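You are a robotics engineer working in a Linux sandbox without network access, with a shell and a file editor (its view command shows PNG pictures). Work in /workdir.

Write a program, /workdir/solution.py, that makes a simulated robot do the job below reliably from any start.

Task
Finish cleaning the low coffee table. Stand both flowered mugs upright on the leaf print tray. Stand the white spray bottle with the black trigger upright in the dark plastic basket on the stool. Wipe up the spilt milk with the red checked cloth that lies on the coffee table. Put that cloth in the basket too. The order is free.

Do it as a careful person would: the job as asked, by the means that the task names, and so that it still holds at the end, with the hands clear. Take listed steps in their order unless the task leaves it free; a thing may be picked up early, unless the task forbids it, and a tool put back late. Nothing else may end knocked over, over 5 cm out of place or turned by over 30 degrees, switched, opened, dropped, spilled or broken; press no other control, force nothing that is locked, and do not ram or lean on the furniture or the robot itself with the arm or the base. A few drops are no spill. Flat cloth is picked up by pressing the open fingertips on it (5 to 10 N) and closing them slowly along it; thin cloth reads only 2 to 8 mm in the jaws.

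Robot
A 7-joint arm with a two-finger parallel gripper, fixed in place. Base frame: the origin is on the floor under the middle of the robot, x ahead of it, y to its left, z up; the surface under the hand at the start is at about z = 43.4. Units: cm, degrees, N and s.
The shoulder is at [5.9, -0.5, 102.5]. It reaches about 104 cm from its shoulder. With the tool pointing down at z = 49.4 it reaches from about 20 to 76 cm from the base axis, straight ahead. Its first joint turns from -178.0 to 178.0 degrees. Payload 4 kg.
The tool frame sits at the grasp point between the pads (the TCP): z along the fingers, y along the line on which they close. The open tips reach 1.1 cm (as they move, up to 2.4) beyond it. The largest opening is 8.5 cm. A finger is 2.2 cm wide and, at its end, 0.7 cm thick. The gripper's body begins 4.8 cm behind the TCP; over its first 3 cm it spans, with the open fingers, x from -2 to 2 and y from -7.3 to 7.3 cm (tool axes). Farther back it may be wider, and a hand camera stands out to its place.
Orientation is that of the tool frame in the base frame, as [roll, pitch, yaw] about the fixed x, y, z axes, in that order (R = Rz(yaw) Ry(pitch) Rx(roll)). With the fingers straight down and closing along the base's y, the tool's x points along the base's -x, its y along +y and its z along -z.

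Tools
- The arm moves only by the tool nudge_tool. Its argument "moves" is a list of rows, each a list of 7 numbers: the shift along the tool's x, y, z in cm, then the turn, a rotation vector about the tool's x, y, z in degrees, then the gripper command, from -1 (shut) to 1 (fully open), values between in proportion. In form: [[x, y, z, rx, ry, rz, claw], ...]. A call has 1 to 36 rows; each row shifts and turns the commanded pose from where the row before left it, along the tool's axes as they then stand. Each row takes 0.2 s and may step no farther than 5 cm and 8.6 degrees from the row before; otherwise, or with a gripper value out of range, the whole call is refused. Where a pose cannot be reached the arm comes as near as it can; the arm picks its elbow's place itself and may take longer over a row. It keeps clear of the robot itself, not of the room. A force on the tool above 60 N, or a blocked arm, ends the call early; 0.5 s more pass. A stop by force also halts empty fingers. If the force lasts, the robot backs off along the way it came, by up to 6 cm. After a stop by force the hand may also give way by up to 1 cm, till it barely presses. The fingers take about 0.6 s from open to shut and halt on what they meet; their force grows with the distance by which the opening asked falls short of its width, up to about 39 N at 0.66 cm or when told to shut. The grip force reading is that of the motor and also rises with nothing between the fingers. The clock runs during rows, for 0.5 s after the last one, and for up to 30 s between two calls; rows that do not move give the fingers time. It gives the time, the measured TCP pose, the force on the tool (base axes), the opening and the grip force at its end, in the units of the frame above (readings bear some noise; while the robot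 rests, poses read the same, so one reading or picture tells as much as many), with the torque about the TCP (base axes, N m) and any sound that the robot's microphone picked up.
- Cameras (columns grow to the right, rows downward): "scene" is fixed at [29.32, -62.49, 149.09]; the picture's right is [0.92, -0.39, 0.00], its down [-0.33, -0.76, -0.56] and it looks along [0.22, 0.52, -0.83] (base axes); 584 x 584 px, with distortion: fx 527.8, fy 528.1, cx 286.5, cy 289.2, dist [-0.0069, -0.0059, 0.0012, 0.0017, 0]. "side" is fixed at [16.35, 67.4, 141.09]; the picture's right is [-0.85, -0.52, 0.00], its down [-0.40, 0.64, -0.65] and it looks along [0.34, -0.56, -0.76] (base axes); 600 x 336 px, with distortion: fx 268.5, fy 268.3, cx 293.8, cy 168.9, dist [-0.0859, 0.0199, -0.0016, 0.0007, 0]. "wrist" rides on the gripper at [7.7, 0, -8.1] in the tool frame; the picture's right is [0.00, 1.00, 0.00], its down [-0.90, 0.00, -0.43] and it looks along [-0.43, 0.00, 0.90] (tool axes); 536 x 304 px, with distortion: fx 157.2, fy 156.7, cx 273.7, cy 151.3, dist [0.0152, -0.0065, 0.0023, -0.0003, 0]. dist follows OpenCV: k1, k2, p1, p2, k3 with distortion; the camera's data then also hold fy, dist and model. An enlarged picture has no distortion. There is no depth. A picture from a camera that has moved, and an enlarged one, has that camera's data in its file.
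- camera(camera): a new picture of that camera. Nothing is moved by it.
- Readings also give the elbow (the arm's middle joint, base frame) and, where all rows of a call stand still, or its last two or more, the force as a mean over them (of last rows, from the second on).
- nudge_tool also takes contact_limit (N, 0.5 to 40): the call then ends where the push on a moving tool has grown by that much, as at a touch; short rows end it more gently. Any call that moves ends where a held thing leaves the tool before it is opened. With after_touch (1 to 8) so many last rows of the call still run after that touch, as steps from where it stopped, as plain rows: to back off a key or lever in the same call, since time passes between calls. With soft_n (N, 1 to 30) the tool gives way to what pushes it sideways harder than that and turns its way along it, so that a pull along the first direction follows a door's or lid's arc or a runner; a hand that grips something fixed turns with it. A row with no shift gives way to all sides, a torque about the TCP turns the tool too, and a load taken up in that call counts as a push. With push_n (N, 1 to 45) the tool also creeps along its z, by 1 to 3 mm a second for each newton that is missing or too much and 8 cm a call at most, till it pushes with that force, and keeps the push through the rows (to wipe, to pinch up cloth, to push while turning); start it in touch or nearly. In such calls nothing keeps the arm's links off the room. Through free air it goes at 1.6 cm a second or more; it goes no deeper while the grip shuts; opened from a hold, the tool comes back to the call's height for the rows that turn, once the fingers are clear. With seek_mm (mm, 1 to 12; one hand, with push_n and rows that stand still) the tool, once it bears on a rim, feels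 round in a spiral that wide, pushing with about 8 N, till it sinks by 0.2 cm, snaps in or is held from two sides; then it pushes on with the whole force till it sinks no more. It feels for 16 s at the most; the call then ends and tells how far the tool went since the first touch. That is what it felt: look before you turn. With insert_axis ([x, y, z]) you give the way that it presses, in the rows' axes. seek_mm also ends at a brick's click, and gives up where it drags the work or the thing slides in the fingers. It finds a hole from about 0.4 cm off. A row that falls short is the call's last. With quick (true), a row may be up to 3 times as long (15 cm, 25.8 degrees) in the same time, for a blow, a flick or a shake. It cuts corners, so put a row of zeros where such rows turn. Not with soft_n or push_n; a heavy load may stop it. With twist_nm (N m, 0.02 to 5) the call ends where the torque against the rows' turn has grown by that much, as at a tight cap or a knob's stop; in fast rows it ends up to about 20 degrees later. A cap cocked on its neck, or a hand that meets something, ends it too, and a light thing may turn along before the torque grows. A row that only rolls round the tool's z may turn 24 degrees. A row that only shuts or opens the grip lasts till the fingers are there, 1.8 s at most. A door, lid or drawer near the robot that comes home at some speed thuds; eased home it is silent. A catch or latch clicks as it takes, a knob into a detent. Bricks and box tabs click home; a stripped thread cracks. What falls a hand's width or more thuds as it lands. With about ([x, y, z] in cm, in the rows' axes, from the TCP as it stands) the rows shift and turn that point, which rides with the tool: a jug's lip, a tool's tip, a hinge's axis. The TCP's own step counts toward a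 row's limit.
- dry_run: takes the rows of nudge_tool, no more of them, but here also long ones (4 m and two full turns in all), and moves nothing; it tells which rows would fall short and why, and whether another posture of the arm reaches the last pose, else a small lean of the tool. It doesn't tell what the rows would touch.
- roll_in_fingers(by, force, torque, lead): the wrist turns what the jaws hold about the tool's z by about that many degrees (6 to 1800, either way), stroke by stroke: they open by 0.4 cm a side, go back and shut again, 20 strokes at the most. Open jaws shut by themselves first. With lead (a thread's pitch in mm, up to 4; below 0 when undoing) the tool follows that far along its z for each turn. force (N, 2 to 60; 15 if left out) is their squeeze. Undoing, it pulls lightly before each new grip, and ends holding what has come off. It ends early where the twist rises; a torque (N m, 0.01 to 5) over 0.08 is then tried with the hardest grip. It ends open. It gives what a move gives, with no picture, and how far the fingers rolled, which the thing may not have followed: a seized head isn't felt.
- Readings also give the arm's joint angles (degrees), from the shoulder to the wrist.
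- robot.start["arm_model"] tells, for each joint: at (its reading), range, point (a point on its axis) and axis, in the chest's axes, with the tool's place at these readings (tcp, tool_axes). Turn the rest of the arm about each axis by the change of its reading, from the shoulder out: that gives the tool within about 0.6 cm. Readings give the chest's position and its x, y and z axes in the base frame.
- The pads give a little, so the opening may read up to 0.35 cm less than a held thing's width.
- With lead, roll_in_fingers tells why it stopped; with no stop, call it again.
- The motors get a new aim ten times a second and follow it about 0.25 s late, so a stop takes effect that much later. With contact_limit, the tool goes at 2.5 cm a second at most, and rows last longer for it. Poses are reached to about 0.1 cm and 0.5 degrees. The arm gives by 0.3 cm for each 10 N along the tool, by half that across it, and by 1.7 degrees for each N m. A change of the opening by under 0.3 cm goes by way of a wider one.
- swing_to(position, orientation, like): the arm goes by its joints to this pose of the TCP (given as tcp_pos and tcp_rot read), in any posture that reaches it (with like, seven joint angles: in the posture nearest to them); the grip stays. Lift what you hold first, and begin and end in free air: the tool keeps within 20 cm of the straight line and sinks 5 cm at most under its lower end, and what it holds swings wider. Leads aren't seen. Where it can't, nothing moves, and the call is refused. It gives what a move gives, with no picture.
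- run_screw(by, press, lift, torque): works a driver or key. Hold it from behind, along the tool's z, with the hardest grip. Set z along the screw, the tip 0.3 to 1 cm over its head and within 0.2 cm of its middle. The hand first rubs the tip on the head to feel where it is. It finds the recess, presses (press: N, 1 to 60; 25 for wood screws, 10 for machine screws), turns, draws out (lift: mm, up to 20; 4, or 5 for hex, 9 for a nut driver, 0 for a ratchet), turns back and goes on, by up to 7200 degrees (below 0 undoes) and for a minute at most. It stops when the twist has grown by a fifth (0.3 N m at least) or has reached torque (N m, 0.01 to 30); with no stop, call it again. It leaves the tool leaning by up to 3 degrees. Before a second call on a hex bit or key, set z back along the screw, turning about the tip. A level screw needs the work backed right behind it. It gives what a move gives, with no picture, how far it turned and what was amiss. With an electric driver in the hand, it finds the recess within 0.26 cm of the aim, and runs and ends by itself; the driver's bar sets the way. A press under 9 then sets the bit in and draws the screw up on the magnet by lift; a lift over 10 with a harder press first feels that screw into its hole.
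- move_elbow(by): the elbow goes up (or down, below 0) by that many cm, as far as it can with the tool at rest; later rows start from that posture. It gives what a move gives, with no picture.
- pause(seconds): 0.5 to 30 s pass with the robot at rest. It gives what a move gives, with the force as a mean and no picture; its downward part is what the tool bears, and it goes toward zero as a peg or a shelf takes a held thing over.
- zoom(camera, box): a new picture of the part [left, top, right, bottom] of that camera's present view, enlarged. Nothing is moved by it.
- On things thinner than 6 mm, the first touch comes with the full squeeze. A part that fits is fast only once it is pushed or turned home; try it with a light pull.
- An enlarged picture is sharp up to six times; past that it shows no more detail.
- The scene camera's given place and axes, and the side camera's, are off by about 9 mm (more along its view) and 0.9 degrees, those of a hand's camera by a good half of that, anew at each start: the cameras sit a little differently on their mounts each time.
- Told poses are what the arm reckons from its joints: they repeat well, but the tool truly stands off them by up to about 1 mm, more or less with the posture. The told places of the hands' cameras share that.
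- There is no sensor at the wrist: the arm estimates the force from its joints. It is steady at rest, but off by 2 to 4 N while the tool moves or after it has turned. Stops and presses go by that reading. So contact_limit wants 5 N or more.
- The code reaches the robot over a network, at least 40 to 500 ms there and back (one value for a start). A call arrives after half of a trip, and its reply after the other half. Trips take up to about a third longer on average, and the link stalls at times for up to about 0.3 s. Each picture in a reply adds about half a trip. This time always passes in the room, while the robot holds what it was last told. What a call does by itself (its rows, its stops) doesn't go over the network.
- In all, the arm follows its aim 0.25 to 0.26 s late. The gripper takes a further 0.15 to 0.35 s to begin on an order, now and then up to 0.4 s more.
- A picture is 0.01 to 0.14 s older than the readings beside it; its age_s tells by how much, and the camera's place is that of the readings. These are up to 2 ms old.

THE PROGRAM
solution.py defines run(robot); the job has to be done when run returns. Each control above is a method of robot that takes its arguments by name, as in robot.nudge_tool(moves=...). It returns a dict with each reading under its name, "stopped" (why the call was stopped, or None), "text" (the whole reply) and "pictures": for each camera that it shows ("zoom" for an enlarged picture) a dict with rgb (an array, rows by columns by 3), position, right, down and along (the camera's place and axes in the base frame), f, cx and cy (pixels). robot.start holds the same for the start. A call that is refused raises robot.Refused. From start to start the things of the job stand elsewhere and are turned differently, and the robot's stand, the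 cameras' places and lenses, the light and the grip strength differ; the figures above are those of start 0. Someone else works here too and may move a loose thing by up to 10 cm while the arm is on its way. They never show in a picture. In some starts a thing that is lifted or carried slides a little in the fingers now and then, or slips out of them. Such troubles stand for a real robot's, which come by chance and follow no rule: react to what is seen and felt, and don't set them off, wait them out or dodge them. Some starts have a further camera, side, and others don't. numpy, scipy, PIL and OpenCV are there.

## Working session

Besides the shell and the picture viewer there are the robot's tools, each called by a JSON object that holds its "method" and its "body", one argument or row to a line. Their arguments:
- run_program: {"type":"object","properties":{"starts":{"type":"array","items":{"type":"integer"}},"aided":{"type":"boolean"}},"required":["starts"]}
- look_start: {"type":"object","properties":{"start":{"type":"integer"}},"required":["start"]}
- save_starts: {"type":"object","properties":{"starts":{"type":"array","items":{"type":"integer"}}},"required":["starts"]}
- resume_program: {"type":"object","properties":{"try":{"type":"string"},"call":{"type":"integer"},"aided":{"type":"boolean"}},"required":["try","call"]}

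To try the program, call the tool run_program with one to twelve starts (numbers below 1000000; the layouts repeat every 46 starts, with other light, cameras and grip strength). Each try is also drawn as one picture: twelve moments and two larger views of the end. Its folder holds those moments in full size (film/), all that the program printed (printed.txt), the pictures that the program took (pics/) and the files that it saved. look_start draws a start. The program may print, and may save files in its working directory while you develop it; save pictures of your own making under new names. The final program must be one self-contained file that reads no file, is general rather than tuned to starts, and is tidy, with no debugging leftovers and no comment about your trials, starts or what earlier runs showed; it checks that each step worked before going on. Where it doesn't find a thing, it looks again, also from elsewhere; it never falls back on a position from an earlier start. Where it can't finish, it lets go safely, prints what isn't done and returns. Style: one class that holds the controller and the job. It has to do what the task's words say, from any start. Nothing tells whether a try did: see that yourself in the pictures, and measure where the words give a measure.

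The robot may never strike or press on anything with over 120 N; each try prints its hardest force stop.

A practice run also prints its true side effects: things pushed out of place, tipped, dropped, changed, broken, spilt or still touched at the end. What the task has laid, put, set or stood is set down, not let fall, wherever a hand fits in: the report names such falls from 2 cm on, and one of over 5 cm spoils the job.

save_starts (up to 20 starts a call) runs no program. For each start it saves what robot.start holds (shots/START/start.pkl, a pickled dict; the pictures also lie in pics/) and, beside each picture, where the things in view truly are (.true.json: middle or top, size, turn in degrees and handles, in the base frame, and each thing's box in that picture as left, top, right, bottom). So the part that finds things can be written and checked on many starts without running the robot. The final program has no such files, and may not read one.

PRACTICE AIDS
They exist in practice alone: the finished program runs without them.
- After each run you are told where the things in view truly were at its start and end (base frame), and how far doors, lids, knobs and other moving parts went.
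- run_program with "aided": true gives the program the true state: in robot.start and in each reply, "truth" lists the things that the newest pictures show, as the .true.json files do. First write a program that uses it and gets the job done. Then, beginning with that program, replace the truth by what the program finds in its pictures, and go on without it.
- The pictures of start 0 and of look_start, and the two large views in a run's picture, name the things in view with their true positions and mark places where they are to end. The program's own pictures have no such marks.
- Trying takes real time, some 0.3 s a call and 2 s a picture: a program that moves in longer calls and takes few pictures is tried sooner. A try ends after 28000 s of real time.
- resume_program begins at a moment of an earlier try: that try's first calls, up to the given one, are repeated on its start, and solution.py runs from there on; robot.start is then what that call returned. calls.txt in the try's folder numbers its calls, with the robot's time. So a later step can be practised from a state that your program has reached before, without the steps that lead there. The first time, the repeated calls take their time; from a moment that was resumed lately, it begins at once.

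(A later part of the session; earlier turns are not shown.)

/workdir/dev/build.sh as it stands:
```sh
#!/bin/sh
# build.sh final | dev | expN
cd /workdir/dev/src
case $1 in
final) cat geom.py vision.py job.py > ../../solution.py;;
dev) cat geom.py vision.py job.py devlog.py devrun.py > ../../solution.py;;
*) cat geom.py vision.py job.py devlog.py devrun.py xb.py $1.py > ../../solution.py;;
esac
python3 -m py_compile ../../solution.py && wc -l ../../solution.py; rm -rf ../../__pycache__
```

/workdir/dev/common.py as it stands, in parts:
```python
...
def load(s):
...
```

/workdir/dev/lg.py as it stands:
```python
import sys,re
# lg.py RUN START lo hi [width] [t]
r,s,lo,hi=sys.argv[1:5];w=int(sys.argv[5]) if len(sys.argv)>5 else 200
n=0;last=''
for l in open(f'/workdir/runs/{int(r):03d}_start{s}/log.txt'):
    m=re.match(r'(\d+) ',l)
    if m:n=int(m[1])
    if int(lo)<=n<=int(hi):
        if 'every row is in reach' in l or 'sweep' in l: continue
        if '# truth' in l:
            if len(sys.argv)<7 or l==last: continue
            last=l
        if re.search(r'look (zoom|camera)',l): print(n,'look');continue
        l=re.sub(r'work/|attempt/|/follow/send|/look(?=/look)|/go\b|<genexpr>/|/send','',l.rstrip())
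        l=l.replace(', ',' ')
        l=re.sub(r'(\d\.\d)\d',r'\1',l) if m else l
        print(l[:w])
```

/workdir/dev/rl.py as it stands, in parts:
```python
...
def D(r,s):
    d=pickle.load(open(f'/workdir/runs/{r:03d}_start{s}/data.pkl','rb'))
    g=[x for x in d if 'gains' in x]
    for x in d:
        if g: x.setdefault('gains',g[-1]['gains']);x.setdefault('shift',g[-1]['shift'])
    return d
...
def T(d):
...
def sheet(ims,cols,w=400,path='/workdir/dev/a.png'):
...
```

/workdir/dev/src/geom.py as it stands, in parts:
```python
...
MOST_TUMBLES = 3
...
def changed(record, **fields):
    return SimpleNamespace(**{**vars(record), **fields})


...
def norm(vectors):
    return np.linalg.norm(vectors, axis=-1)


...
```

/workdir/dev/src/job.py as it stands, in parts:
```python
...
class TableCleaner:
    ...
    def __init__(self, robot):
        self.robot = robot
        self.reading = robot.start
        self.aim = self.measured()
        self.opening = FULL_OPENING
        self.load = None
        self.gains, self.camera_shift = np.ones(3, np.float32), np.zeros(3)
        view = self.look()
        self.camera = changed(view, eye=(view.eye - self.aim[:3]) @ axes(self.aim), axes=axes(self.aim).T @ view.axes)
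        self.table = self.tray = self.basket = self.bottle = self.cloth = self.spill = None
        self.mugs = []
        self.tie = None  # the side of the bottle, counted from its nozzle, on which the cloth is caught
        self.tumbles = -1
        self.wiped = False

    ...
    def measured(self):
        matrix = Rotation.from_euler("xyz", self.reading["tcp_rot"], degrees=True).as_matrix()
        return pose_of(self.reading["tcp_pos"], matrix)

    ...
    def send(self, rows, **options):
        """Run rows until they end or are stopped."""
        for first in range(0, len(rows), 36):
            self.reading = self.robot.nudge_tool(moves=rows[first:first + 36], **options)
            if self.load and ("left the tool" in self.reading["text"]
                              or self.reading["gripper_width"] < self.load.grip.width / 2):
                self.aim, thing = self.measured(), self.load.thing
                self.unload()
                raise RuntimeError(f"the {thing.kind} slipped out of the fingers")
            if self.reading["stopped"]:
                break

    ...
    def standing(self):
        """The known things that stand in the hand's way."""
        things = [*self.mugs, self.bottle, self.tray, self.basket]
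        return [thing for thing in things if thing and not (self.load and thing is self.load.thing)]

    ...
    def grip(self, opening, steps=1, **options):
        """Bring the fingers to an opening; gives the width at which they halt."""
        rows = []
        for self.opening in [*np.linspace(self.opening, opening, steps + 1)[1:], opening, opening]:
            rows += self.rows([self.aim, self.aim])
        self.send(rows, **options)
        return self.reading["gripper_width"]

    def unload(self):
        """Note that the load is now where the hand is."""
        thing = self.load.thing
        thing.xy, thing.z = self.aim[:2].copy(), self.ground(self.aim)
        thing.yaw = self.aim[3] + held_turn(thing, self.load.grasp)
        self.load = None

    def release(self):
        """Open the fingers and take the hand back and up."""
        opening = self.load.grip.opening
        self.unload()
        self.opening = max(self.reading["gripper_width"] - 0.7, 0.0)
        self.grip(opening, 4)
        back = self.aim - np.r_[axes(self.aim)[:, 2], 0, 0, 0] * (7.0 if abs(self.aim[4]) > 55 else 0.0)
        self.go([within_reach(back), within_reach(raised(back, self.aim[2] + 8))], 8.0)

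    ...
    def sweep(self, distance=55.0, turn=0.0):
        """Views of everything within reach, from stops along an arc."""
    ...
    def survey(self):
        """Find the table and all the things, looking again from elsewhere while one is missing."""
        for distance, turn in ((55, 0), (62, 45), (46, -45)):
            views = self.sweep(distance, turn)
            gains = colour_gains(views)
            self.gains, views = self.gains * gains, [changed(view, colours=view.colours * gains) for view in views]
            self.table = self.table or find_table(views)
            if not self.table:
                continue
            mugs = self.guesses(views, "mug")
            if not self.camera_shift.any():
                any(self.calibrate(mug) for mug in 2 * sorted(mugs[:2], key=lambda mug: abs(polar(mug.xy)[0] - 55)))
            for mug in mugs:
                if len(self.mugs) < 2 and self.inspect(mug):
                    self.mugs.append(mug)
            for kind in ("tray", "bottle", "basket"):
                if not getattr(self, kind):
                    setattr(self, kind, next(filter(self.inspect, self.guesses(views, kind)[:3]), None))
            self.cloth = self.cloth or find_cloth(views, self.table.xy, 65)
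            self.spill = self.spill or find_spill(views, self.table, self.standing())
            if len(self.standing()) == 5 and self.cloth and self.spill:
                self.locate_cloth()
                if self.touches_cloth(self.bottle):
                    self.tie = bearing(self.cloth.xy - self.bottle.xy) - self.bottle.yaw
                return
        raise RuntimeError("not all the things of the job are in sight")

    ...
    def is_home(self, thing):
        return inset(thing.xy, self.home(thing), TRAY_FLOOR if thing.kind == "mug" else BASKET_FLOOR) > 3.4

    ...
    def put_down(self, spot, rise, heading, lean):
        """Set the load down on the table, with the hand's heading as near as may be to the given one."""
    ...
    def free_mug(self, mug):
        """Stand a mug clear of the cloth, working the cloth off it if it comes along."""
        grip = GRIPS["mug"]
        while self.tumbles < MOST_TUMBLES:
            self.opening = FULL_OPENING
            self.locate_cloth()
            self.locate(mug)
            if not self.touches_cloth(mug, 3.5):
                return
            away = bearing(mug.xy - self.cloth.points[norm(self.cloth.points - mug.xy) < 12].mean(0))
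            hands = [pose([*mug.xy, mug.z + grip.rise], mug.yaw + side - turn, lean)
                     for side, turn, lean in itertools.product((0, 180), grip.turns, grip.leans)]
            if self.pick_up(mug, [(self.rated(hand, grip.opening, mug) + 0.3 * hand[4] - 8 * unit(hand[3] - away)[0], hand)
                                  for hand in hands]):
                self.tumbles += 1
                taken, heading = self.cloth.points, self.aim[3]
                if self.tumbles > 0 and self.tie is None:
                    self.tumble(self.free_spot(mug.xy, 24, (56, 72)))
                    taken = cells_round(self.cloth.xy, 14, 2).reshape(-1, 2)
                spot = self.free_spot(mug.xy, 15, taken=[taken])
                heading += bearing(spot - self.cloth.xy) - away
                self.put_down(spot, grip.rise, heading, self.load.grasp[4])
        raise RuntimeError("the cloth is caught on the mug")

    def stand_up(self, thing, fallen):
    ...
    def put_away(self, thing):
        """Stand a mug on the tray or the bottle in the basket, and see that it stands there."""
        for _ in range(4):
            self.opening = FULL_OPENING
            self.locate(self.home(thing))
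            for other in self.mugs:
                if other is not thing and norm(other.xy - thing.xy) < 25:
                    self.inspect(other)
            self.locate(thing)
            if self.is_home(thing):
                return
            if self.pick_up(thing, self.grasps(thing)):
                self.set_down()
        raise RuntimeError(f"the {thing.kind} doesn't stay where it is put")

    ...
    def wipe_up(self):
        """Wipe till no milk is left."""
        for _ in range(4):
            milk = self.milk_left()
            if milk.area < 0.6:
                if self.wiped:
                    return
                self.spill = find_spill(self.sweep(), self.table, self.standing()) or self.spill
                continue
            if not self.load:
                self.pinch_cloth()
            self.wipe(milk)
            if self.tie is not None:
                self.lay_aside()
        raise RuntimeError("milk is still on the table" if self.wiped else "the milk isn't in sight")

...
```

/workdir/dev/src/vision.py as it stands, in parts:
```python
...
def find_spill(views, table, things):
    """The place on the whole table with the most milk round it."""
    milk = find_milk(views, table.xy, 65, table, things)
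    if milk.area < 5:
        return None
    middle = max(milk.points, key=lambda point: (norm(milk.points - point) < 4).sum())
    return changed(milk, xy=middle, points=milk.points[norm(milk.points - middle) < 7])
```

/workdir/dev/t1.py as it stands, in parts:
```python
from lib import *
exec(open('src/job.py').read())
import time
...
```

```bash
cd /workdir/dev; for s in 1 2 4; do echo "== $s"; grep -E "SEE bottle|truth.*bot" ../runs/027_start$s/log.txt | tail -4 | cut -c1-200; done; for s in 6 12; do echo "== $s";  grep -E "SEE mug False" -B2 ../runs/027_start$s/log.txt | grep -E "SEE|truth" | tail -4 | cut -c1-200; done
```

```text
== 1
   # truth mug(63.6 -13.7 43.4 y-125 t0) tra(33.9 -20.8 43.4 y-87 t0) mug(30.8 -14.9 43.7 y-163 t0) bot(26.2 20.0 43.4 y270 t0) bas(47.8 50.1 43.4 y182 t0) clo(52.8 15.2 43.4 y0 t0) bas(47.8 50.1 45.0
   # truth mug(63.6 -13.7 43.4 y-125 t0) tra(33.9 -20.8 43.4 y-87 t0) mug(30.8 -14.9 43.7 y-163 t0) bot(72.4 -37.2 43.4 y154 t0) bas(47.8 50.1 43.4 y182 t0) clo(52.8 15.2 43.4 y0 t0) bas(47.8 50.1 45.
   # truth mug(63.6 -13.7 43.4 y-125 t0) tra(33.9 -20.8 43.4 y-87 t0) mug(30.8 -14.9 43.7 y-163 t0) bot(72.4 -37.2 43.4 y154 t0) bas(47.8 50.1 43.4 y182 t0) clo(52.8 15.2 43.4 y0 t0) bas(47.8 50.1 45.
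   # SEE bottle False [ 59.1 -35.8] -209 moved 0.0 score 0.24 sup 0.76 g -0.02  ERR 13.36 -3
== 2
   # truth mug(74.4 37.5 43.7 y-160 t0) tra(73.3 42.2 43.4 y78 t0) mug(42.1 40.9 43.4 y-29 t0) bot(77.0 7.3 43.4 y90 t0) bas(62.9 -32.4 43.4 y104 t0) clo(57.2 4.8 43.4 y0 t0) bas(62.9 -32.4 45.0 y104 
   # truth mug(74.4 37.5 43.7 y-160 t0) tra(73.3 42.2 43.4 y78 t0) mug(42.1 40.9 43.4 y-29 t0) bot(61.0 65.0 43.4 y35 t0) bas(62.9 -32.4 43.4 y104 t0) clo(57.2 4.8 43.4 y0 t0) bas(62.9 -32.4 45.0 y104
   # truth mug(74.4 37.5 43.7 y-160 t0) tra(73.3 42.2 43.4 y78 t0) mug(42.1 40.9 43.4 y-29 t0) bot(61.0 65.0 43.4 y35 t0) bas(62.9 -32.4 43.4 y104 t0) clo(57.2 4.8 43.4 y0 t0) bas(62.9 -32.4 45.0 y104
   # SEE bottle False [48.2 59.6] 36 moved 0.0 score 0.23 sup 0.85 g -0.01  ERR 13.96 1
== 4
   # truth mug(59.6 -10.0 43.7 y155 t0) tra(58.9 -9.1 43.4 y130 t0) mug(60.7 39.7 43.4 y-78 t0) bot(20.4 26.2 43.4 y315 t0) bas(0.1 72.5 43.4 y138 t0) clo(26.7 48.1 43.4 y0 t0) bas(0.1 72.5 45.0 y138 
   # truth mug(59.6 -10.0 43.7 y155 t0) tra(58.9 -9.1 43.4 y130 t0) mug(60.7 39.7 43.4 y-78 t0) bot(91.6 3.1 43.4 y176 t0) bas(0.1 72.5 43.4 y138 t0) clo(26.7 48.1 43.4 y0 t0) bas(0.1 72.5 45.0 y138 t
   # truth mug(59.6 -10.0 43.7 y155 t0) tra(58.9 -9.1 43.4 y130 t0) mug(60.7 39.7 43.4 y-78 t0) bot(91.6 3.1 43.4 y176 t0) bas(0.1 72.5 43.4 y138 t0) clo(26.7 48.1 43.4 y0 t0) bas(0.1 72.5 45.0 y138 t
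   # SEE bottle False [78.2  5.7] -180 moved 0.0 score 0.29 sup 0.78 g 0.01  ERR 13.67 4
== 6
   # truth mug(59.6 43.7 41.3 y56 t29) tra(65.0 41.5 43.4 y175 t0) mug(38.4 46.1 43.4 y157 t0) bot(72.0 -0.5 43.4 y90 t0) bas(59.2 -36.2 43.4 y98 t0) clo(52.1 -0.2 43.4 y0 t0) bas(59.2 -36.2 45.0 y98 
   # SEE mug False [56.5 38.8] 57 moved 0.0 score 0.88 sup 0.97 g 0.02  ERR 5.74 1
== 12
   # truth mug(53.5 64.6 43.4 y113 t0) tra(75.6 41.7 43.4 y100 t0) mug(77.1 49.0 41.3 y-30 t29) bot(85.8 5.0 43.4 y90 t0) clo(62.2 9.8 43.4 y0 t0) bas(68.5 -28.5 45.0 y99 t0) tra(75.6 41.7 43.4 y100 t
   # SEE mug False [71.  48.7] 26 moved 0.0 score 0.90 sup 1.00 g 0.01  ERR 6.11 56
```

```bash
cd /workdir/dev; python3 - <<'E'
p='src/job.py';s=open(p).read()
def rep(a,b):
    global s
    assert s.count(a)==1,(s.count(a),a);s=s.replace(a,b)
rep("""        self.tumbles = -1
        self.wiped = False""","""        self.dropped = None
        self.wiped = False""")
rep("""                self.aim, thing = self.measured(), self.load.thing
                self.unload()
                raise RuntimeError(f"the {thing.kind} slipped out of the fingers")""",
"""                self.aim, self.dropped = self.measured(), self.load.thing
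                self.unload()
                raise RuntimeError(f"the {self.dropped.kind} slipped out of the fingers")""")
rep("""        opening = self.load.grip.opening
        self.unload()""","""        opening, self.dropped = self.load.grip.opening, None
        self.unload()""")
rep("""                    self.mugs.append(mug)""","""                    self.mugs.append(changed(mug, lifts=0))""")
rep("""        while self.tumbles < MOST_TUMBLES:
""","""        for _ in range(MOST_TUMBLES + 4):
""")
rep("""                return
            away = bearing""","""                return
            if mug.lifts > (MOST_TUMBLES if self.tie is None else 0):
                break
            away = bearing""")
rep("""                self.tumbles += 1
                taken, heading = self.cloth.points, self.aim[3]
                if self.tumbles > 0 and self.tie is None:""","""                taken, heading = self.cloth.points, self.aim[3]
                if mug.lifts:""")
rep("""                self.put_down(spot, grip.rise, heading, self.load.grasp[4])
        raise""","""                self.put_down(spot, grip.rise, heading, self.load.grasp[4])
                mug.lifts += 1
        raise""")
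rep("""            if self.is_home(thing):
                return
            if self.pick_up""","""            if self.is_home(thing) and thing is not self.dropped:
                return
            if self.pick_up""")
rep("""                self.spill = find_spill(self.sweep(), self.table, self.standing()) or self.spill
                continue
""","""                milk = self.spill = find_spill(self.sweep(), self.table, self.standing()) or self.spill
""")
rep('''raise RuntimeError("milk is still on the table" if self.wiped else "the milk isn't in sight")''','''raise RuntimeError("milk is still on the table")''')
open(p,'w').write(s)
E
sh build.sh dev
```

```text
1407 ../../solution.py
```

{"method": "run_program", "body": {
  "starts": [3,24,5,10,0,20,23,31],
  "aided": true
}}

```text
start 3: the program ran to its end; ended at 495 s after 275 calls; force stops 0; side effects: none; picture: runs/028_start3/film.png
truly, at the start (base frame, cm): flowered mug middle [55.1, 11.0, 47.7], turned 150.0 degrees; leaf print tray top [81.2, -18.0, 43.7], turned 128.0 degrees; flowered mug middle [40.5, -31.9, 47.7], turned -42.0 degrees; spray bottle middle [50.4, -51.4, 52.0], turned -135.0 degrees; plastic basket top [7.0, -70.1, 45.3], turned 42.0 degrees; checked cloth middle [30.1, -43.5, 43.6], its own corners [[30.9, -24.7, 43.5], [11.7, -42.3, 43.5], [29.7, -61.5, 43.5], [48.1, -43.3, 43.5]], 100% lying open; plastic basket middle [7.0, -70.1, 50.7], turned 42.0 degrees; black spray nozzle middle [54.6, -47.2, 64.0], turned to 90.0 degrees (shut 0.0, open 90.0); black spray trigger middle [53.8, -48.0, 60.6], turned to -0.0 degrees (shut 0.0, open 22.0)
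truly, at the end (base frame, cm): flowered mug middle [75.6, -12.8, 48.0], turned 169.0 degrees; leaf print tray top [81.2, -18.0, 43.7], turned 128.0 degrees; flowered mug middle [86.8, -23.9, 48.0], turned -31.0 degrees; spray bottle middle [3.6, -66.5, 53.9], turned -92.0 degrees; plastic basket top [7.0, -70.1, 45.3], turned 42.0 degrees; checked cloth middle [9.8, -74.1, 48.2], its own corners [[9.8, -81.1, 45.5], [10.6, -75.5, 46.3], [11.1, -73.6, 45.4], [7.0, -73.5, 48.5]], 14% lying open; plastic basket middle [7.0, -70.1, 50.7], turned 42.0 degrees; leaf print tray middle [81.2, -18.0, 44.2], turned 128.0 degrees
truly, parts that move: black spray nozzle turns from 0 (shut) to 90 (open) degrees: 90 at the start, 90 to 90 on the way, 90 at the end; black spray trigger turns from 0 (shut) to 22 (open) degrees: -0 at the start, -0 to -0 on the way, -0 at the end

start 24: the program ran to its end; ended at 517 s after 289 calls; force stops 0; side effects: none; picture: runs/028_start24/film.png
truly, at the start (base frame, cm): flowered mug middle [58.1, 41.7, 47.7], turned 123.0 degrees; leaf print tray top [78.4, 37.4, 43.7], turned -83.0 degrees; flowered mug middle [49.9, 25.4, 47.7], turned -160.0 degrees; spray bottle middle [84.9, 5.0, 52.0], turned -90.0 degrees; plastic basket top [70.0, -22.7, 45.3], turned 3.0 degrees; checked cloth middle [62.0, 10.1, 43.6], its own corners [[48.8, 23.5, 44.9], [48.2, -2.1, 43.5], [74.4, -2.8, 43.5], [74.4, 22.5, 45.8]], 100% lying open; plastic basket middle [70.0, -22.7, 50.7], turned 3.0 degrees; black spray nozzle middle [84.9, 10.9, 64.0], turned to 90.0 degrees (shut 0.0, open 90.0); spray head middle [84.9, 5.8, 54.6], turned -90.0 degrees; black spray trigger middle [84.9, 9.8, 60.6], turned to -0.0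 degrees (shut 0.0, open 22.0)
truly, at the end (base frame, cm): flowered mug middle [77.3, 31.7, 48.0], turned 164.0 degrees; leaf print tray top [78.4, 37.4, 43.7], turned -83.0 degrees; flowered mug middle [75.7, 43.5, 48.0], turned -175.0 degrees; spray bottle middle [71.1, -28.3, 53.9], turned 157.0 degrees; plastic basket top [70.0, -22.7, 45.3], turned 3.0 degrees; checked cloth middle [69.9, -18.2, 47.6], its own corners [[77.5, -21.9, 46.1], [71.9, -18.6, 45.4], [65.2, -17.8, 45.4], [67.5, -22.6, 45.4]], 19% lying open; plastic basket middle [70.0, -22.7, 50.7], turned 3.0 degrees; leaf print tray middle [78.4, 37.4, 44.2], turned -83.0 degrees
truly, parts that move: black spray nozzle turns from 0 (shut) to 90 (open) degrees: 90 at the start, 90 to 90 on the way, 90 at the end; black spray trigger turns from 0 (shut) to 22 (open) degrees: -0 at the start, -0 to -0 on the way, -0 at the end
bottle into the basket: the fingers met something on their way round the bottle

start 5: the program ran to its end; ended at 334 s after 219 calls; force stops 0; side effects: none; picture: runs/028_start5/film.png
truly, at the start (base frame, cm): flowered mug middle [79.4, 24.6, 47.7], turned -53.0 degrees; leaf print tray top [51.1, -1.6, 43.7], turned -122.0 degrees; flowered mug middle [48.7, 31.8, 47.7], turned 114.0 degrees; spray bottle middle [18.6, 32.7, 52.0], turned 135.0 degrees; plastic basket top [5.3, 65.0, 45.3], turned -39.0 degrees; checked cloth middle [33.4, 41.0, 43.6], its own corners [[52.4, 41.2, 43.5], [34.0, 59.4, 43.5], [15.5, 40.9, 43.6], [33.6, 22.9, 43.5]], 100% lying open; plastic basket middle [5.3, 65.0, 50.7], turned -39.0 degrees; leaf print tray middle [51.1, -1.6, 44.2], turned -122.0 degrees; black spray nozzle middle [22.8, 28.5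, 64.0], turned to 90.0 degrees (shut 0.0, open 90.0); black spray trigger middle [22.0, 29.4, 60.6], turned to -0.0 degrees (shut 0.0, open 22.0)
truly, at the end (base frame, cm): flowered mug middle [56.2, 2.8, 48.0], turned -27.0 degrees; leaf print tray top [51.1, -1.6, 43.7], turned -122.0 degrees; flowered mug middle [46.2, -6.1, 48.0], turned 150.0 degrees; spray bottle middle [2.0, 61.1, 54.0], turned 163.0 degrees; plastic basket top [5.3, 65.0, 45.3], turned -39.0 degrees; checked cloth middle [6.8, 68.4, 46.7], its own corners [[5.0, 66.4, 45.4], [3.9, 66.3, 45.5], [-1.3, 65.3, 45.4], [8.3, 64.2, 46.9]], 18% lying open; plastic basket middle [5.3, 65.0, 50.7], turned -39.0 degrees; black spray nozzle middle [7.5, 59.0, 66.1], turned to 90.0 degrees (shut 0.0, open 90.0); spray head middle [2.7, 60.8, 56.6], turned 163.0 degrees; black spray trigger middle [6.4, 59.4, 62.7], turned to -0.0 degrees (shut 0.0, open 22.0)
truly, parts that move: black spray nozzle turns from 0 (shut) to 90 (open) degrees: 90 at the start, 90 to 90 on the way, 90 at the end; black spray trigger turns from 0 (shut) to 22 (open) degrees: -0 at the start, -0 to -0 on the way, -0 at the end

start 10: the program ran to its end; ended at 439 s after 233 calls; force stops 0; side effects: none; picture: runs/028_start10/film.png
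truly, at the start (base frame, cm): flowered mug middle [37.2, 56.3, 47.7], turned -126.0 degrees; leaf print tray top [70.1, 48.6, 43.7], turned 151.0 degrees; flowered mug middle [50.3, 12.5, 47.7], turned -84.0 degrees; spray bottle middle [77.0, 2.9, 52.0], turned -90.0 degrees; plastic basket top [59.2, -39.4, 45.3], turned 178.0 degrees; checked cloth middle [56.8, -5.0, 43.5], its own corners [[43.2, 8.2, 43.5], [43.6, -17.7, 43.5], [69.8, -17.5, 43.5], [68.9, 8.3, 43.5]], 100% lying open; plastic basket middle [59.2, -39.4, 50.7], turned 178.0 degrees
truly, at the end (base frame, cm): flowered mug middle [63.1, 50.5, 48.0], turned -138.0 degrees; leaf print tray top [70.1, 48.6, 43.7], turned 151.0 degrees; flowered mug middle [75.0, 43.8, 48.0], turned -111.0 degrees; spray bottle middle [59.2, -44.5, 53.9], turned 140.0 degrees; plastic basket top [59.2, -39.4, 45.3], turned 178.0 degrees; checked cloth middle [59.5, -34.4, 47.6], its own corners [[57.4, -31.9, 45.4], [54.3, -33.5, 45.6], [61.8, -38.6, 45.4], [65.3, -35.6, 45.6]], 17% lying open; plastic basket middle [59.2, -39.4, 50.7], turned 178.0 degrees; leaf print tray middle [70.1, 48.6, 44.2], turned 151.0 degrees
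truly, parts that move: black spray nozzle turns from 0 (shut) to 90 (open) degrees: 90 at the start, 90 to 90 on the way, 90 at the end; black spray trigger turns from 0 (shut) to 22 (open) degrees: -0 at the start, -0 to -0 on the way, -0 at the end
milk wiped up: it found no way there; nothing moved

start 0: the program ran to its end; ended at 772 s after 316 calls; force stops 0; side effects: cloth was laid on the spill, not wiped over it; picture: runs/028_start0/film.png
truly, at the start (base frame, cm): flowered mug middle [43.1, 44.7, 47.7], turned -122.0 degrees; leaf print tray top [67.6, 40.9, 43.7], turned 75.0 degrees; flowered mug middle [59.5, 10.6, 47.7], turned -82.0 degrees; spray bottle middle [77.0, -1.7, 52.0], turned -90.0 degrees; plastic basket top [61.4, -43.3, 45.3], turned 81.0 degrees; checked cloth middle [57.4, -4.4, 43.7], its own corners [[44.9, 9.5, 43.5], [43.6, -16.2, 43.5], [69.6, -17.7, 43.5], [69.0, 8.3, 43.5]], 98% lying open; plastic basket middle [61.4, -43.3, 50.7], turned 81.0 degrees; black spray nozzle middle [77.0, 4.2, 64.0], turned to 90.0 degrees (shut 0.0, open 90.0); spray head middle [77.0, -0.9, 54.6], turned -90.0 degrees; black spray trigger middle [77.0, 3.1, 60.6], turned to -0.0 degrees (shut 0.0, open 22.0)
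truly, at the end (base frame, cm): flowered mug middle [64.4, 33.9, 48.0], turned -149.0 degrees; leaf print tray top [67.6, 40.9, 43.7], turned 75.0 degrees; flowered mug middle [43.3, 24.7, 48.3], turned -56.0 degrees; spray bottle middle [56.5, -42.4, 53.9], turned -40.0 degrees; plastic basket top [61.4, -43.3, 45.3], turned 81.0 degrees; checked cloth middle [47.6, 17.0, 44.4], its own corners [[40.0, 19.4, 43.5], [48.5, 7.1, 43.5], [55.3, 8.5, 43.5], [47.9, 22.2, 45.1]], 28% lying open; plastic basket middle [61.4, -43.3, 50.7], turned 81.0 degrees; leaf print tray middle [67.6, 40.9, 44.2], turned 75.0 degrees
truly, parts that move: black spray nozzle turns from 0 (shut) to 90 (open) degrees: 90 at the start, 90 to 90 on the way, 90 at the end; black spray trigger turns from 0 (shut) to 22 (open) degrees: -0 at the start, -0 to -0 on the way, -0 at the end
mug onto the tray: the mug slipped out of the fingers
mug onto the tray: the mug slipped out of the fingers
mug off the cloth: the cloth is caught on the mug
mug off the cloth: the cloth is caught on the mug
mug off the cloth: the cloth is caught on the mug
mug off the cloth: the cloth is caught on the mug
mug off the cloth: the cloth is caught on the mug
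Not done: mug off the cloth
Not done: mug onto the tray
Not done: milk wiped up
Not done: cloth into the basket

start 20: the program ran to its end; ended at 590 s after 280 calls; force stops 0; side effects: cloth was laid on the spill, not wiped over it; picture: runs/028_start20/film.png
truly, at the start (base frame, cm): flowered mug middle [56.2, 55.4, 47.7], turned -133.0 degrees; leaf print tray top [74.0, 31.5, 43.7], turned -90.0 degrees; flowered mug middle [49.9, 10.9, 47.7], turned 31.0 degrees; spray bottle middle [77.0, 1.5, 52.0], turned -90.0 degrees; plastic basket top [57.8, -41.6, 45.3], turned -178.0 degrees; checked cloth middle [57.0, -4.9, 43.5], its own corners [[43.9, 8.7, 43.8], [43.3, -17.3, 43.5], [69.5, -18.1, 43.5], [69.9, 8.0, 43.5]], 100% lying open; plastic basket middle [57.8, -41.6, 50.7], turned -178.0 degrees
truly, at the end (base frame, cm): flowered mug middle [72.3, 24.6, 48.0], turned -161.0 degrees; leaf print tray top [74.0, 31.5, 43.7], turned -90.0 degrees; flowered mug middle [50.3, 9.0, 47.7], turned -129.0 degrees; spray bottle middle [57.7, -36.7, 53.9], turned -35.0 degrees; plastic basket top [57.8, -41.6, 45.3], turned -178.0 degrees; checked cloth middle [47.0, 22.1, 44.5], its own corners [[54.9, 12.7, 44.7], [47.1, 32.1, 45.4], [44.9, 31.0, 43.5], [53.7, 20.5, 43.6]], 32% lying open; plastic basket middle [57.8, -41.6, 50.7], turned -178.0 degrees; leaf print tray middle [74.0, 31.5, 44.2], turned -90.0 degrees
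truly, parts that move: black spray nozzle turns from 0 (shut) to 90 (open) degrees: 90 at the start, 90 to 90 on the way, 90 at the end; black spray trigger turns from 0 (shut) to 22 (open) degrees: -0 at the start, -0 to -0 on the way, -0 at the end
mug off the cloth: the cloth is caught on the mug
mug off the cloth: the cloth is caught on the mug
mug off the cloth: the cloth is caught on the mug
mug off the cloth: the cloth is caught on the mug
mug off the cloth: the cloth is caught on the mug
Not done: mug off the cloth
Not done: mug onto the tray
Not done: milk wiped up
Not done: cloth into the basket

start 23: the program ran to its end; ended at 188 s after 140 calls; force stops 0; side effects: cloth was laid on the spill, not wiped over it; picture: runs/028_start23/film.png
truly, at the start (base frame, cm): flowered mug middle [51.1, 46.0, 47.7], turned -130.0 degrees; leaf print tray top [71.1, 46.7, 43.7], turned -89.0 degrees; flowered mug middle [48.5, 25.0, 47.7], turned -72.0 degrees; spray bottle middle [76.3, 5.0, 52.0], turned -90.0 degrees; plastic basket top [66.8, -25.7, 45.3], turned 155.0 degrees; checked cloth middle [62.2, 10.5, 44.5], its own corners [[48.6, 23.2, 46.2], [48.7, 0.3, 43.5], [74.3, -2.4, 43.5], [74.0, 21.8, 43.5]], 87% lying open; plastic basket middle [66.8, -25.7, 50.7], turned 155.0 degrees; black spray nozzle middle [76.3, 10.9, 64.0], turned to 90.0 degrees (shut 0.0, open 90.0); spray head middle [76.3, 5.8, 54.6], turned -90.0 degrees; black spray trigger middle [76.3, 9.8, 60.6], turned to -0.0 degrees (shut 0.0, open 22.0)
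truly, at the end (base frame, cm): flowered mug middle [69.6, 39.6, 48.0], turned -149.0 degrees; leaf print tray top [71.1, 46.7, 43.7], turned -89.0 degrees; flowered mug middle [49.3, 35.8, 47.7], turned -83.0 degrees; spray bottle middle [70.1, 9.9, 52.0], turned -112.0 degrees; plastic basket top [66.8, -25.7, 45.3], turned 155.0 degrees; checked cloth middle [59.1, 20.6, 44.5], its own corners [[48.9, 34.1, 46.1], [45.5, 21.8, 43.5], [64.5, 4.1, 43.7], [65.5, 25.2, 43.5]], 56% lying open; plastic basket middle [66.8, -25.7, 50.7], turned 155.0 degrees; black spray nozzle middle [72.4, 15.4, 64.0], turned to 90.0 degrees (shut 0.0, open 90.0); black spray trigger middle [71.9, 14.3, 60.6], turned to -0.0 degrees (shut 0.0, open 22.0); spray head middle [70.4, 10.6, 54.6], turned -112.0 degrees; leaf print tray middle [71.1, 46.7, 44.2], turned -89.0 degrees
truly, parts that move: black spray nozzle turns from 0 (shut) to 90 (open) degrees: 90 at the start, 90 to 90 on the way, 90 at the end; black spray trigger turns from 0 (shut) to 22 (open) degrees: -0 at the start, -0 to -0 on the way, -0 at the end
mug off the cloth: the cloth is caught on the mug
mug off the cloth: the cloth is caught on the mug
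mug off the cloth: the cloth is caught on the mug
mug off the cloth: the cloth is caught on the mug
mug off the cloth: the cloth is caught on the mug
Not done: mug off the cloth
Not done: mug onto the tray
Not done: milk wiped up
Not done: bottle into the basket
Not done: cloth into the basket

start 31: the program ran to its end; ended at 447 s after 241 calls; force stops 0; side effects: none; picture: runs/028_start31/film.png
truly, at the start (base frame, cm): flowered mug middle [78.2, -14.8, 47.7], turned 86.0 degrees; leaf print tray top [42.1, -23.8, 43.7], turned -41.0 degrees; flowered mug middle [63.5, 2.7, 47.7], turned -144.0 degrees; spray bottle middle [41.7, 25.0, 52.0], turned 90.0 degrees; plastic basket top [54.0, 55.4, 45.3], turned 104.0 degrees; checked cloth middle [57.6, 20.3, 43.6], its own corners [[71.1, 6.9, 43.5], [71.1, 32.9, 43.5], [44.9, 32.8, 43.5], [44.9, 7.4, 43.5]], 100% lying open; plastic basket middle [54.0, 55.4, 50.7], turned 104.0 degrees; black spray nozzle middle [41.7, 19.1, 64.0], turned to 90.0 degrees (shut 0.0, open 90.0); spray head middle [41.7, 24.2, 54.6], turned 90.0 degrees; black spray trigger middle [41.7, 20.2, 60.6], turned to -0.0 degrees (shut 0.0, open 22.0)
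truly, at the end (base frame, cm): flowered mug middle [37.2, -17.8, 48.0], turned 98.0 degrees; leaf print tray top [42.1, -23.8, 43.7], turned -41.0 degrees; flowered mug middle [45.9, -29.2, 48.0], turned -130.0 degrees; spray bottle middle [48.9, 54.0, 54.1], turned 172.0 degrees; plastic basket top [54.0, 55.4, 45.3], turned 104.0 degrees; checked cloth middle [56.0, 58.5, 46.9], its own corners [[55.2, 55.6, 45.4], [50.2, 59.0, 45.4], [45.6, 59.9, 46.2], [62.8, 55.5, 46.0]], 21% lying open; plastic basket middle [54.0, 55.4, 50.7], turned 104.0 degrees; spray head middle [49.5, 53.8, 56.7], turned 172.0 degrees; black spray nozzle middle [54.2, 52.8, 66.3], turned to 90.0 degrees (shut 0.0, open 90.0); black spray trigger middle [53.3, 53.0, 62.9], turned to -0.0 degrees (shut 0.0, open 22.0)
truly, parts that move: black spray nozzle turns from 0 (shut) to 90 (open) degrees: 90 at the start, 90 to 90 on the way, 90 at the end; black spray trigger turns from 0 (shut) to 22 (open) degrees: -0 at the start, -0 to -0 on the way, -0 at the end
bottle into the basket: the bottle slipped out of the fingers
```

```bash
cd /workdir/dev; cp ../solution.py sol_028.py; for s in 24 10 0 31; do echo "== $s"; grep -n -B4 TROUBLE ../runs/028_start$s/log.txt | grep -v "# truth" | grep -v "caught on" | sed 's#work/attempt/##; s#/follow/send##' | cut -c1-290 | head -12; done
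```

```text
== 24
88-   # GLANCE bottle True sup 0.73 shift 0.17 turn 0.0 g -0.03 ERR 0.33
89-50 put_away/pick_up/take_hold/feel_way/<genexpr> 14 {'contact_limit': 12} t 73.6 [85.22, 4.92, 66.02] [-179.9, -30.4, 49.9] F [0.5, -1.3, 2.3] w 6.05 0.9 j [-13, 86, -30, 34, 3, 46, 62] stopped in row 14: the force on the tool changed by as much as was asked; the commanded pose now lies
90-51 put_away/pick_up/take_hold/feel_way/<genexpr> 5 {'contact_limit': 12} t 75.2 [85.13, 4.92, 65.78] [-179.6, -30.3, 50.0] F [-0.7, 0.1, -0.4] w 6.05 0.1 j [-13, 86, -30, 33, 3, 47, 63] stopped in row 5: the force on the tool changed by as much as was asked; the commanded pose now lies 
91:   # TROUBLE the fingers met something on their way round the bottle
== 10
268-   # MILK 59.65
269-159 wipe_up/pinch_cloth/locate_cloth/hover/go_over/best_of/best_of/swing_out 4  t 283.9 [25.96, -19.38, 79.92] [179.9, -28.1, 51.7] F [0.6, -2.6, -2.7] w 8.5 0.0 j [-46, 37, 34, 130, 126, -54, -4] 
270-REFUSED swing_to wipe_up/pinch_cloth/locate_cloth/hover/go_over/best_of/best_of/swing_out it found no way there; nothing moved
271:   # TROUBLE it found no way there; nothing moved
== 0
142-81 put_away/pick_up/take_hold/feel_way/<genexpr> 14 {'contact_limit': 12} t 161.4 [44.04, 46.43, 48.98] [179.9, -4.9, 58.2] F [-0.6, -0.4, 0.4] w 8.51 0.1 j [47, 84, -7, 66, 14, 25, -1] 
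143-82 put_away/pick_up/take_hold/grip/send 8  t 164.4 [44.1, 46.44, 49.07] [179.9, -5.0, 58.2] F [-1.1, 0.1, 3.5] w 7.15 11.1 j [47, 84, -7, 66, 14, 25, -1] mean force: [-0.71, 0.19, 1.39]
144-83 put_away/pick_up/take_hold/grip/send 3  t 166.3 [44.08, 46.44, 49.05] [179.9, -5.0, 58.2] F [-0.1, -0.1, 0.3] w 7.2 36.7 j [47, 84, -7, 66, 14, 25, -1] mean force: [-0.32, 0.11, 2.19]
145-84 put_away/set_down/go 11  t 169.6 [44.14, 46.42, 60.39] [-179.8, -5.2, 58.1] F [-1.2, -0.9, -1.1] w 0.0 30.9 j [46, 70, -8, 76, 13, 30, -1] stopped in row 11: the held thing left the tool; the commanded pose is now the measured one
146:   # TROUBLE the mug slipped out of the fingers
--
168-97 put_away/pick_up/take_hold/feel_way/<genexpr> 15 {'contact_limit': 12} t 192.8 [43.74, 47.27, 49.0] [-180.0, -5.2, 63.8] F [-1.8, -0.2, 1.0] w 8.51 0.1 j [46, 84, -8, 65, 16, 26, 3] 
169-98 put_away/pick_up/take_hold/grip/send 8  t 195.6 [43.75, 47.31, 49.08] [180.0, -5.3, 64.3] F [0.2, 0.1, -0.4] w 7.12 8.4 j [46, 84, -9, 66, 16, 26, 3] mean force: [0.14, -0.4, -0.73]
170-99 put_away/pick_up/take_hold/grip/send 3  t 197.6 [43.74, 47.3, 49.04] [180.0, -5.3, 64.3] F [-1.1, -0.1, 0.4] w 7.2 37.4 j [46, 84, -9, 66, 16, 26, 3] mean force: [-0.79, 0.01, 0.15]
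171-100 put_away/set_down/go 11  t 200.6 [43.88, 47.43, 59.15] [179.7, -5.5, 64.3] F [-0.2, 0.4, 1.0] w 0.0 30.9 j [46, 72, -9, 74, 16, 30, 3] stopped in row 10: the held thing left the tool; the commanded pose is now the measured one
172:   # TROUBLE the mug slipped out of the fingers
--
== 31
296-175 put_away/pick_up/take_hold/feel_way/<genexpr> 14 {'contact_limit': 12} t 329.5 [58.2, 22.37, 63.71] [179.7, -39.8, -72.7] F [-0.4, 1.4, 0.4] w 6.01 0.1 j [58, 83, 38, 61, -4, 60, -115] 
297-176 put_away/pick_up/take_hold/grip/send 8  t 332.6 [58.22, 22.37, 63.78] [179.7, -39.8, -72.7] F [-0.7, 1.2, -0.4] w 2.11 12.2 j [58, 83, 38, 61, -4, 60, -115] mean force: [-0.7, 1.13, -0.24]
298-177 put_away/pick_up/take_hold/grip/send 3  t 334.3 [58.22, 22.37, 63.78] [179.7, -39.8, -72.7] F [-0.8, 1.3, -0.3] w 2.11 30.4 j [58, 83, 38, 61, -4, 60, -115] mean force: [-0.71, 1.22, -0.35]
299-178 put_away/set_down/go 34  t 337.4 [58.35, 22.34, 77.42] [-180.0, -39.7, -72.8] F [0.6, -0.5, 1.1] w 0.0 26.3 j [59, 69, 41, 66, -1, 66, -109] stopped in row 11: the held thing left the tool; the commanded pose is now the measured one
300:   # TROUBLE the bottle slipped out of the fingers
```

```bash
cd /workdir/dev; python3 lg.py 28 10 148 175 190
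```

```text
148 put_away/inspect/hover/go_over 5  t 269.2 [60.7 48.4 72.0] [-179.8 -16.1 41.2] F [2.0 0.1 -1.6] w 8.5 0.1 j [41 66 -2 58 2 40 -1]
149 look
   # SEE mug True [64.6 51.8] 222 moved 0.0 score 0.92 sup 0.96 g -0.01  ERR 0.09 0
   # best 0.6 of 0.6 [71.4 42.9 72.1 33.2 16.   0. ]
151 put_away/locate/inspect/hover/go_over 5  t 271.9 [71.4 42.9 72.0] [179.7 -15.9 33.6] F [-0.6 -1.2 -1.8] w 8.5 0.1 j [33 75 -1 37 1 52 0]
152 look
   # SEE mug True [75.7 45.6] 248 moved 0.1 score 0.93 sup 0.90 g 0.00  ERR 0.06 -1
   # best 2.3 of 2.3 [ 27.5  11.7  76.  -58.   36.    0. ]
154 wipe_up/milk_left/milk_left/go_over 15  t 276.4 [27.5 11.7 75.9] [-179.7 -36.0 -58.0] F [1.7 0.2 -1.6] w 8.5 0.0 j [104 59 55 137 -34 24 -83]
155 look
   # best 2.3 of 2.3 [ 25.9 -19.4  76.   52.   28.    0. ]
157 wipe_up/milk_left/milk_left/go_over 18  t 281.7 [25.9 -19.3 75.9] [179.8 -28.2 51.8] F [1.0 0.6 -2.1] w 8.5 0.0 j [-49 44 30 131 118 -50 4]
158 look
   # MILK 59.65
159 wipe_up/pinch_cloth/locate_cloth/hover/go_over/best_of/best_of/swing_out 4  t 283.9 [25.9 -19.3 79.9] [179.9 -28.1 51.7] F [0.6 -2.6 -2.7] w 8.5 0.0 j [-46 37 34 130 126 -54 -4]
REFUSED swing_to wipe_up/pinch_cloth/locate_cloth/hover/go_over/best_of/best_of/swing_out it found no way there; nothing moved
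   # TROUBLE it found no way there; nothing moved
160 let_go/let_go/grip 5  t 286.0 [25.9 -19.3 79.8] [-180.0 -28.2 51.7] F [0.8 -2.1 -2.3] w 8.5 0.0 j [-46 38 34 130 126 -54 -4] mean force: [0.9 -2.1 -2.1]
161 let_go/let_go 3  t 287.4 [25.9 -19.3 79.8] [-180.0 -28.2 51.7] F [0.4 -1.8 -2.3] w 8.5 0.1 j [-46 38 34 130 126 -54 -4] mean force: [0.6 -1.9 -2.3]
162 wipe_up/milk_left/milk_left/go_over/best_of/best_of/swing_out 0  t 294.8 [45.4 -38.3 92.0] [179.8 -15.0 -44.2] F [-1.1 -1.9 -1.0] w 8.5 0.0 j [-44 30 0 94 0 42 0]
   # best 2.3 of 2.3 [ 27.5  11.7  76.  -58.   36.    0. ]
164 wipe_up/milk_left/milk_left/go_over 16  t 299.2 [27.5 11.6 76.0] [-179.7 -35.9 -58.1] F [1.5 -1.1 -0.7] w 8.5 0.0 j [98 53 45 137 -10 20 -109]
165 look
   # best 2.3 of 2.3 [ 25.9 -19.4  76.   52.   28.    0. ]
167 wipe_up/milk_left/milk_left/go_over 18  t 304.3 [25.8 -19.3 76.0] [179.6 -28.0 52.1] F [-0.1 -0.7 -2.4] w 8.5 0.1 j [-27 61 66 131 109 -81 18]
168 look
   # MILK 59.83
169 wipe_up/pinch_cloth/locate_cloth/hover/go_over/best_of/best_of/swing_out 4  t 306.5 [25.8 -19.3 80.0] [179.7 -27.8 52.1] F [0.0 -0.1 -2.3] w 8.5 0.2 j [-25 56 71 131 115 -82 13]
170 wipe_up/pinch_cloth/locate_cloth/hover/go_over/best_of/best_of/swing_out 0  t 314.0 [45.3 -38.4 92.0] [179.8 -14.9 -44.2] F [-0.5 1.2 -1.6] w 8.5 0.0 j [-44 30 0 94 0 42 0]
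   # best 0.6 of 0.6 [51.8 -4.7 80.1 -5.9 16.   0. ]
172 wipe_up/pinch_cloth/locate_cloth/hover/go_over 10  t 317.1 [51.8 -4.6 80.0] [179.7 -16.0 -5.9] F [1.5 -0.5 -0.8] w 8.5 0.0 j [-8 33 -2 119 8 12 -8]
173 look
   # best 0.0 of 0.0 [57.  -5.3 44.9 -5.9  0.   0. ]
175 wipe_up/pinch_cloth/travel 7  t 320.0 [56.9 -5.3 57.9] [-179.7 0.0 -6.0] F [-1.8 0.3 -1.5] w 7.0 0.0 j [-8 69 -3 89 8 23 -6]
```

```bash
cd /workdir/dev; cat > t1.py <<'E'
exec(open('rl.py').read())
ims=[]
for s in (6,11,12):
    d=D(27,s);seen=set()
    for x in d:
        for t in x['truth'] or []:
            if t['name']=='flowered mug' and (t['tilt']>10 or x['n']==0) and t['centre'][2]<49 and round(t['tilt']/10) not in seen:
                seen.add(round(t['tilt']/10));print(s,x['n'],{k:v for k,v in t.items() if k not in('name','box')})
        if 'fallen' in x: ims.append(255*(x['pic']['rgb']/255)**.75)
        elif x['cam']=='wrist' and 'thing' in x and x['thing'].kind=='mug' and any(20<t.tilt<40 and norm(t.xy-x['thing'].xy)<9 for t in T(x)): ims.append(255*(x['pic']['rgb']/255)**.75)
sheet(ims[:9],3,420)
E
python3 t1.py
```

```text
6 0 {'centre': [48.4, 61.3, 47.7], 'size': [11.2, 7.3, 8.5], 'yaw': 67.0, 'tilt': 0, 'foot_top_z': [43.4, 51.9], 'handles': [[50.3, 65.8, 48.2]]}
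6 59 {'centre': [60.7, 45.3, 47.8], 'size': [11.2, 7.3, 8.5], 'yaw': 56.0, 'tilt': 29, 'foot_top_z': [41.3, 54.2], 'handles': [[63.3, 49.1, 45.9]]}
6 81 {'centre': [37.2, 74.4, 46.0], 'size': [11.2, 7.3, 8.5], 'yaw': 96.0, 'tilt': 86, 'foot_top_z': [40.0, 52.0], 'handles': [[36.2, 78.8, 44.0]]}
11 0 {'centre': [85.1, 3.0, 47.7], 'size': [11.2, 7.3, 8.5], 'yaw': -130.0, 'tilt': 0, 'foot_top_z': [43.4, 51.9], 'handles': [[82.0, -0.7, 48.2]]}
11 94 {'centre': [72.5, -3.6, 46.0], 'size': [11.2, 7.3, 8.5], 'yaw': 165.0, 'tilt': 86, 'foot_top_z': [40.0, 52.0], 'handles': [[68.4, -1.9, 44.0]]}
12 0 {'centre': [52.7, 66.4, 47.7], 'size': [11.2, 7.3, 8.5], 'yaw': 113.0, 'tilt': 0, 'foot_top_z': [43.4, 51.9], 'handles': [[50.8, 70.9, 48.2]]}
12 69 {'centre': [78.8, 48.0, 47.8], 'size': [11.2, 7.3, 8.5], 'yaw': -30.0, 'tilt': 29, 'foot_top_z': [41.3, 54.2], 'handles': [[82.7, 45.8, 45.9]]}
```

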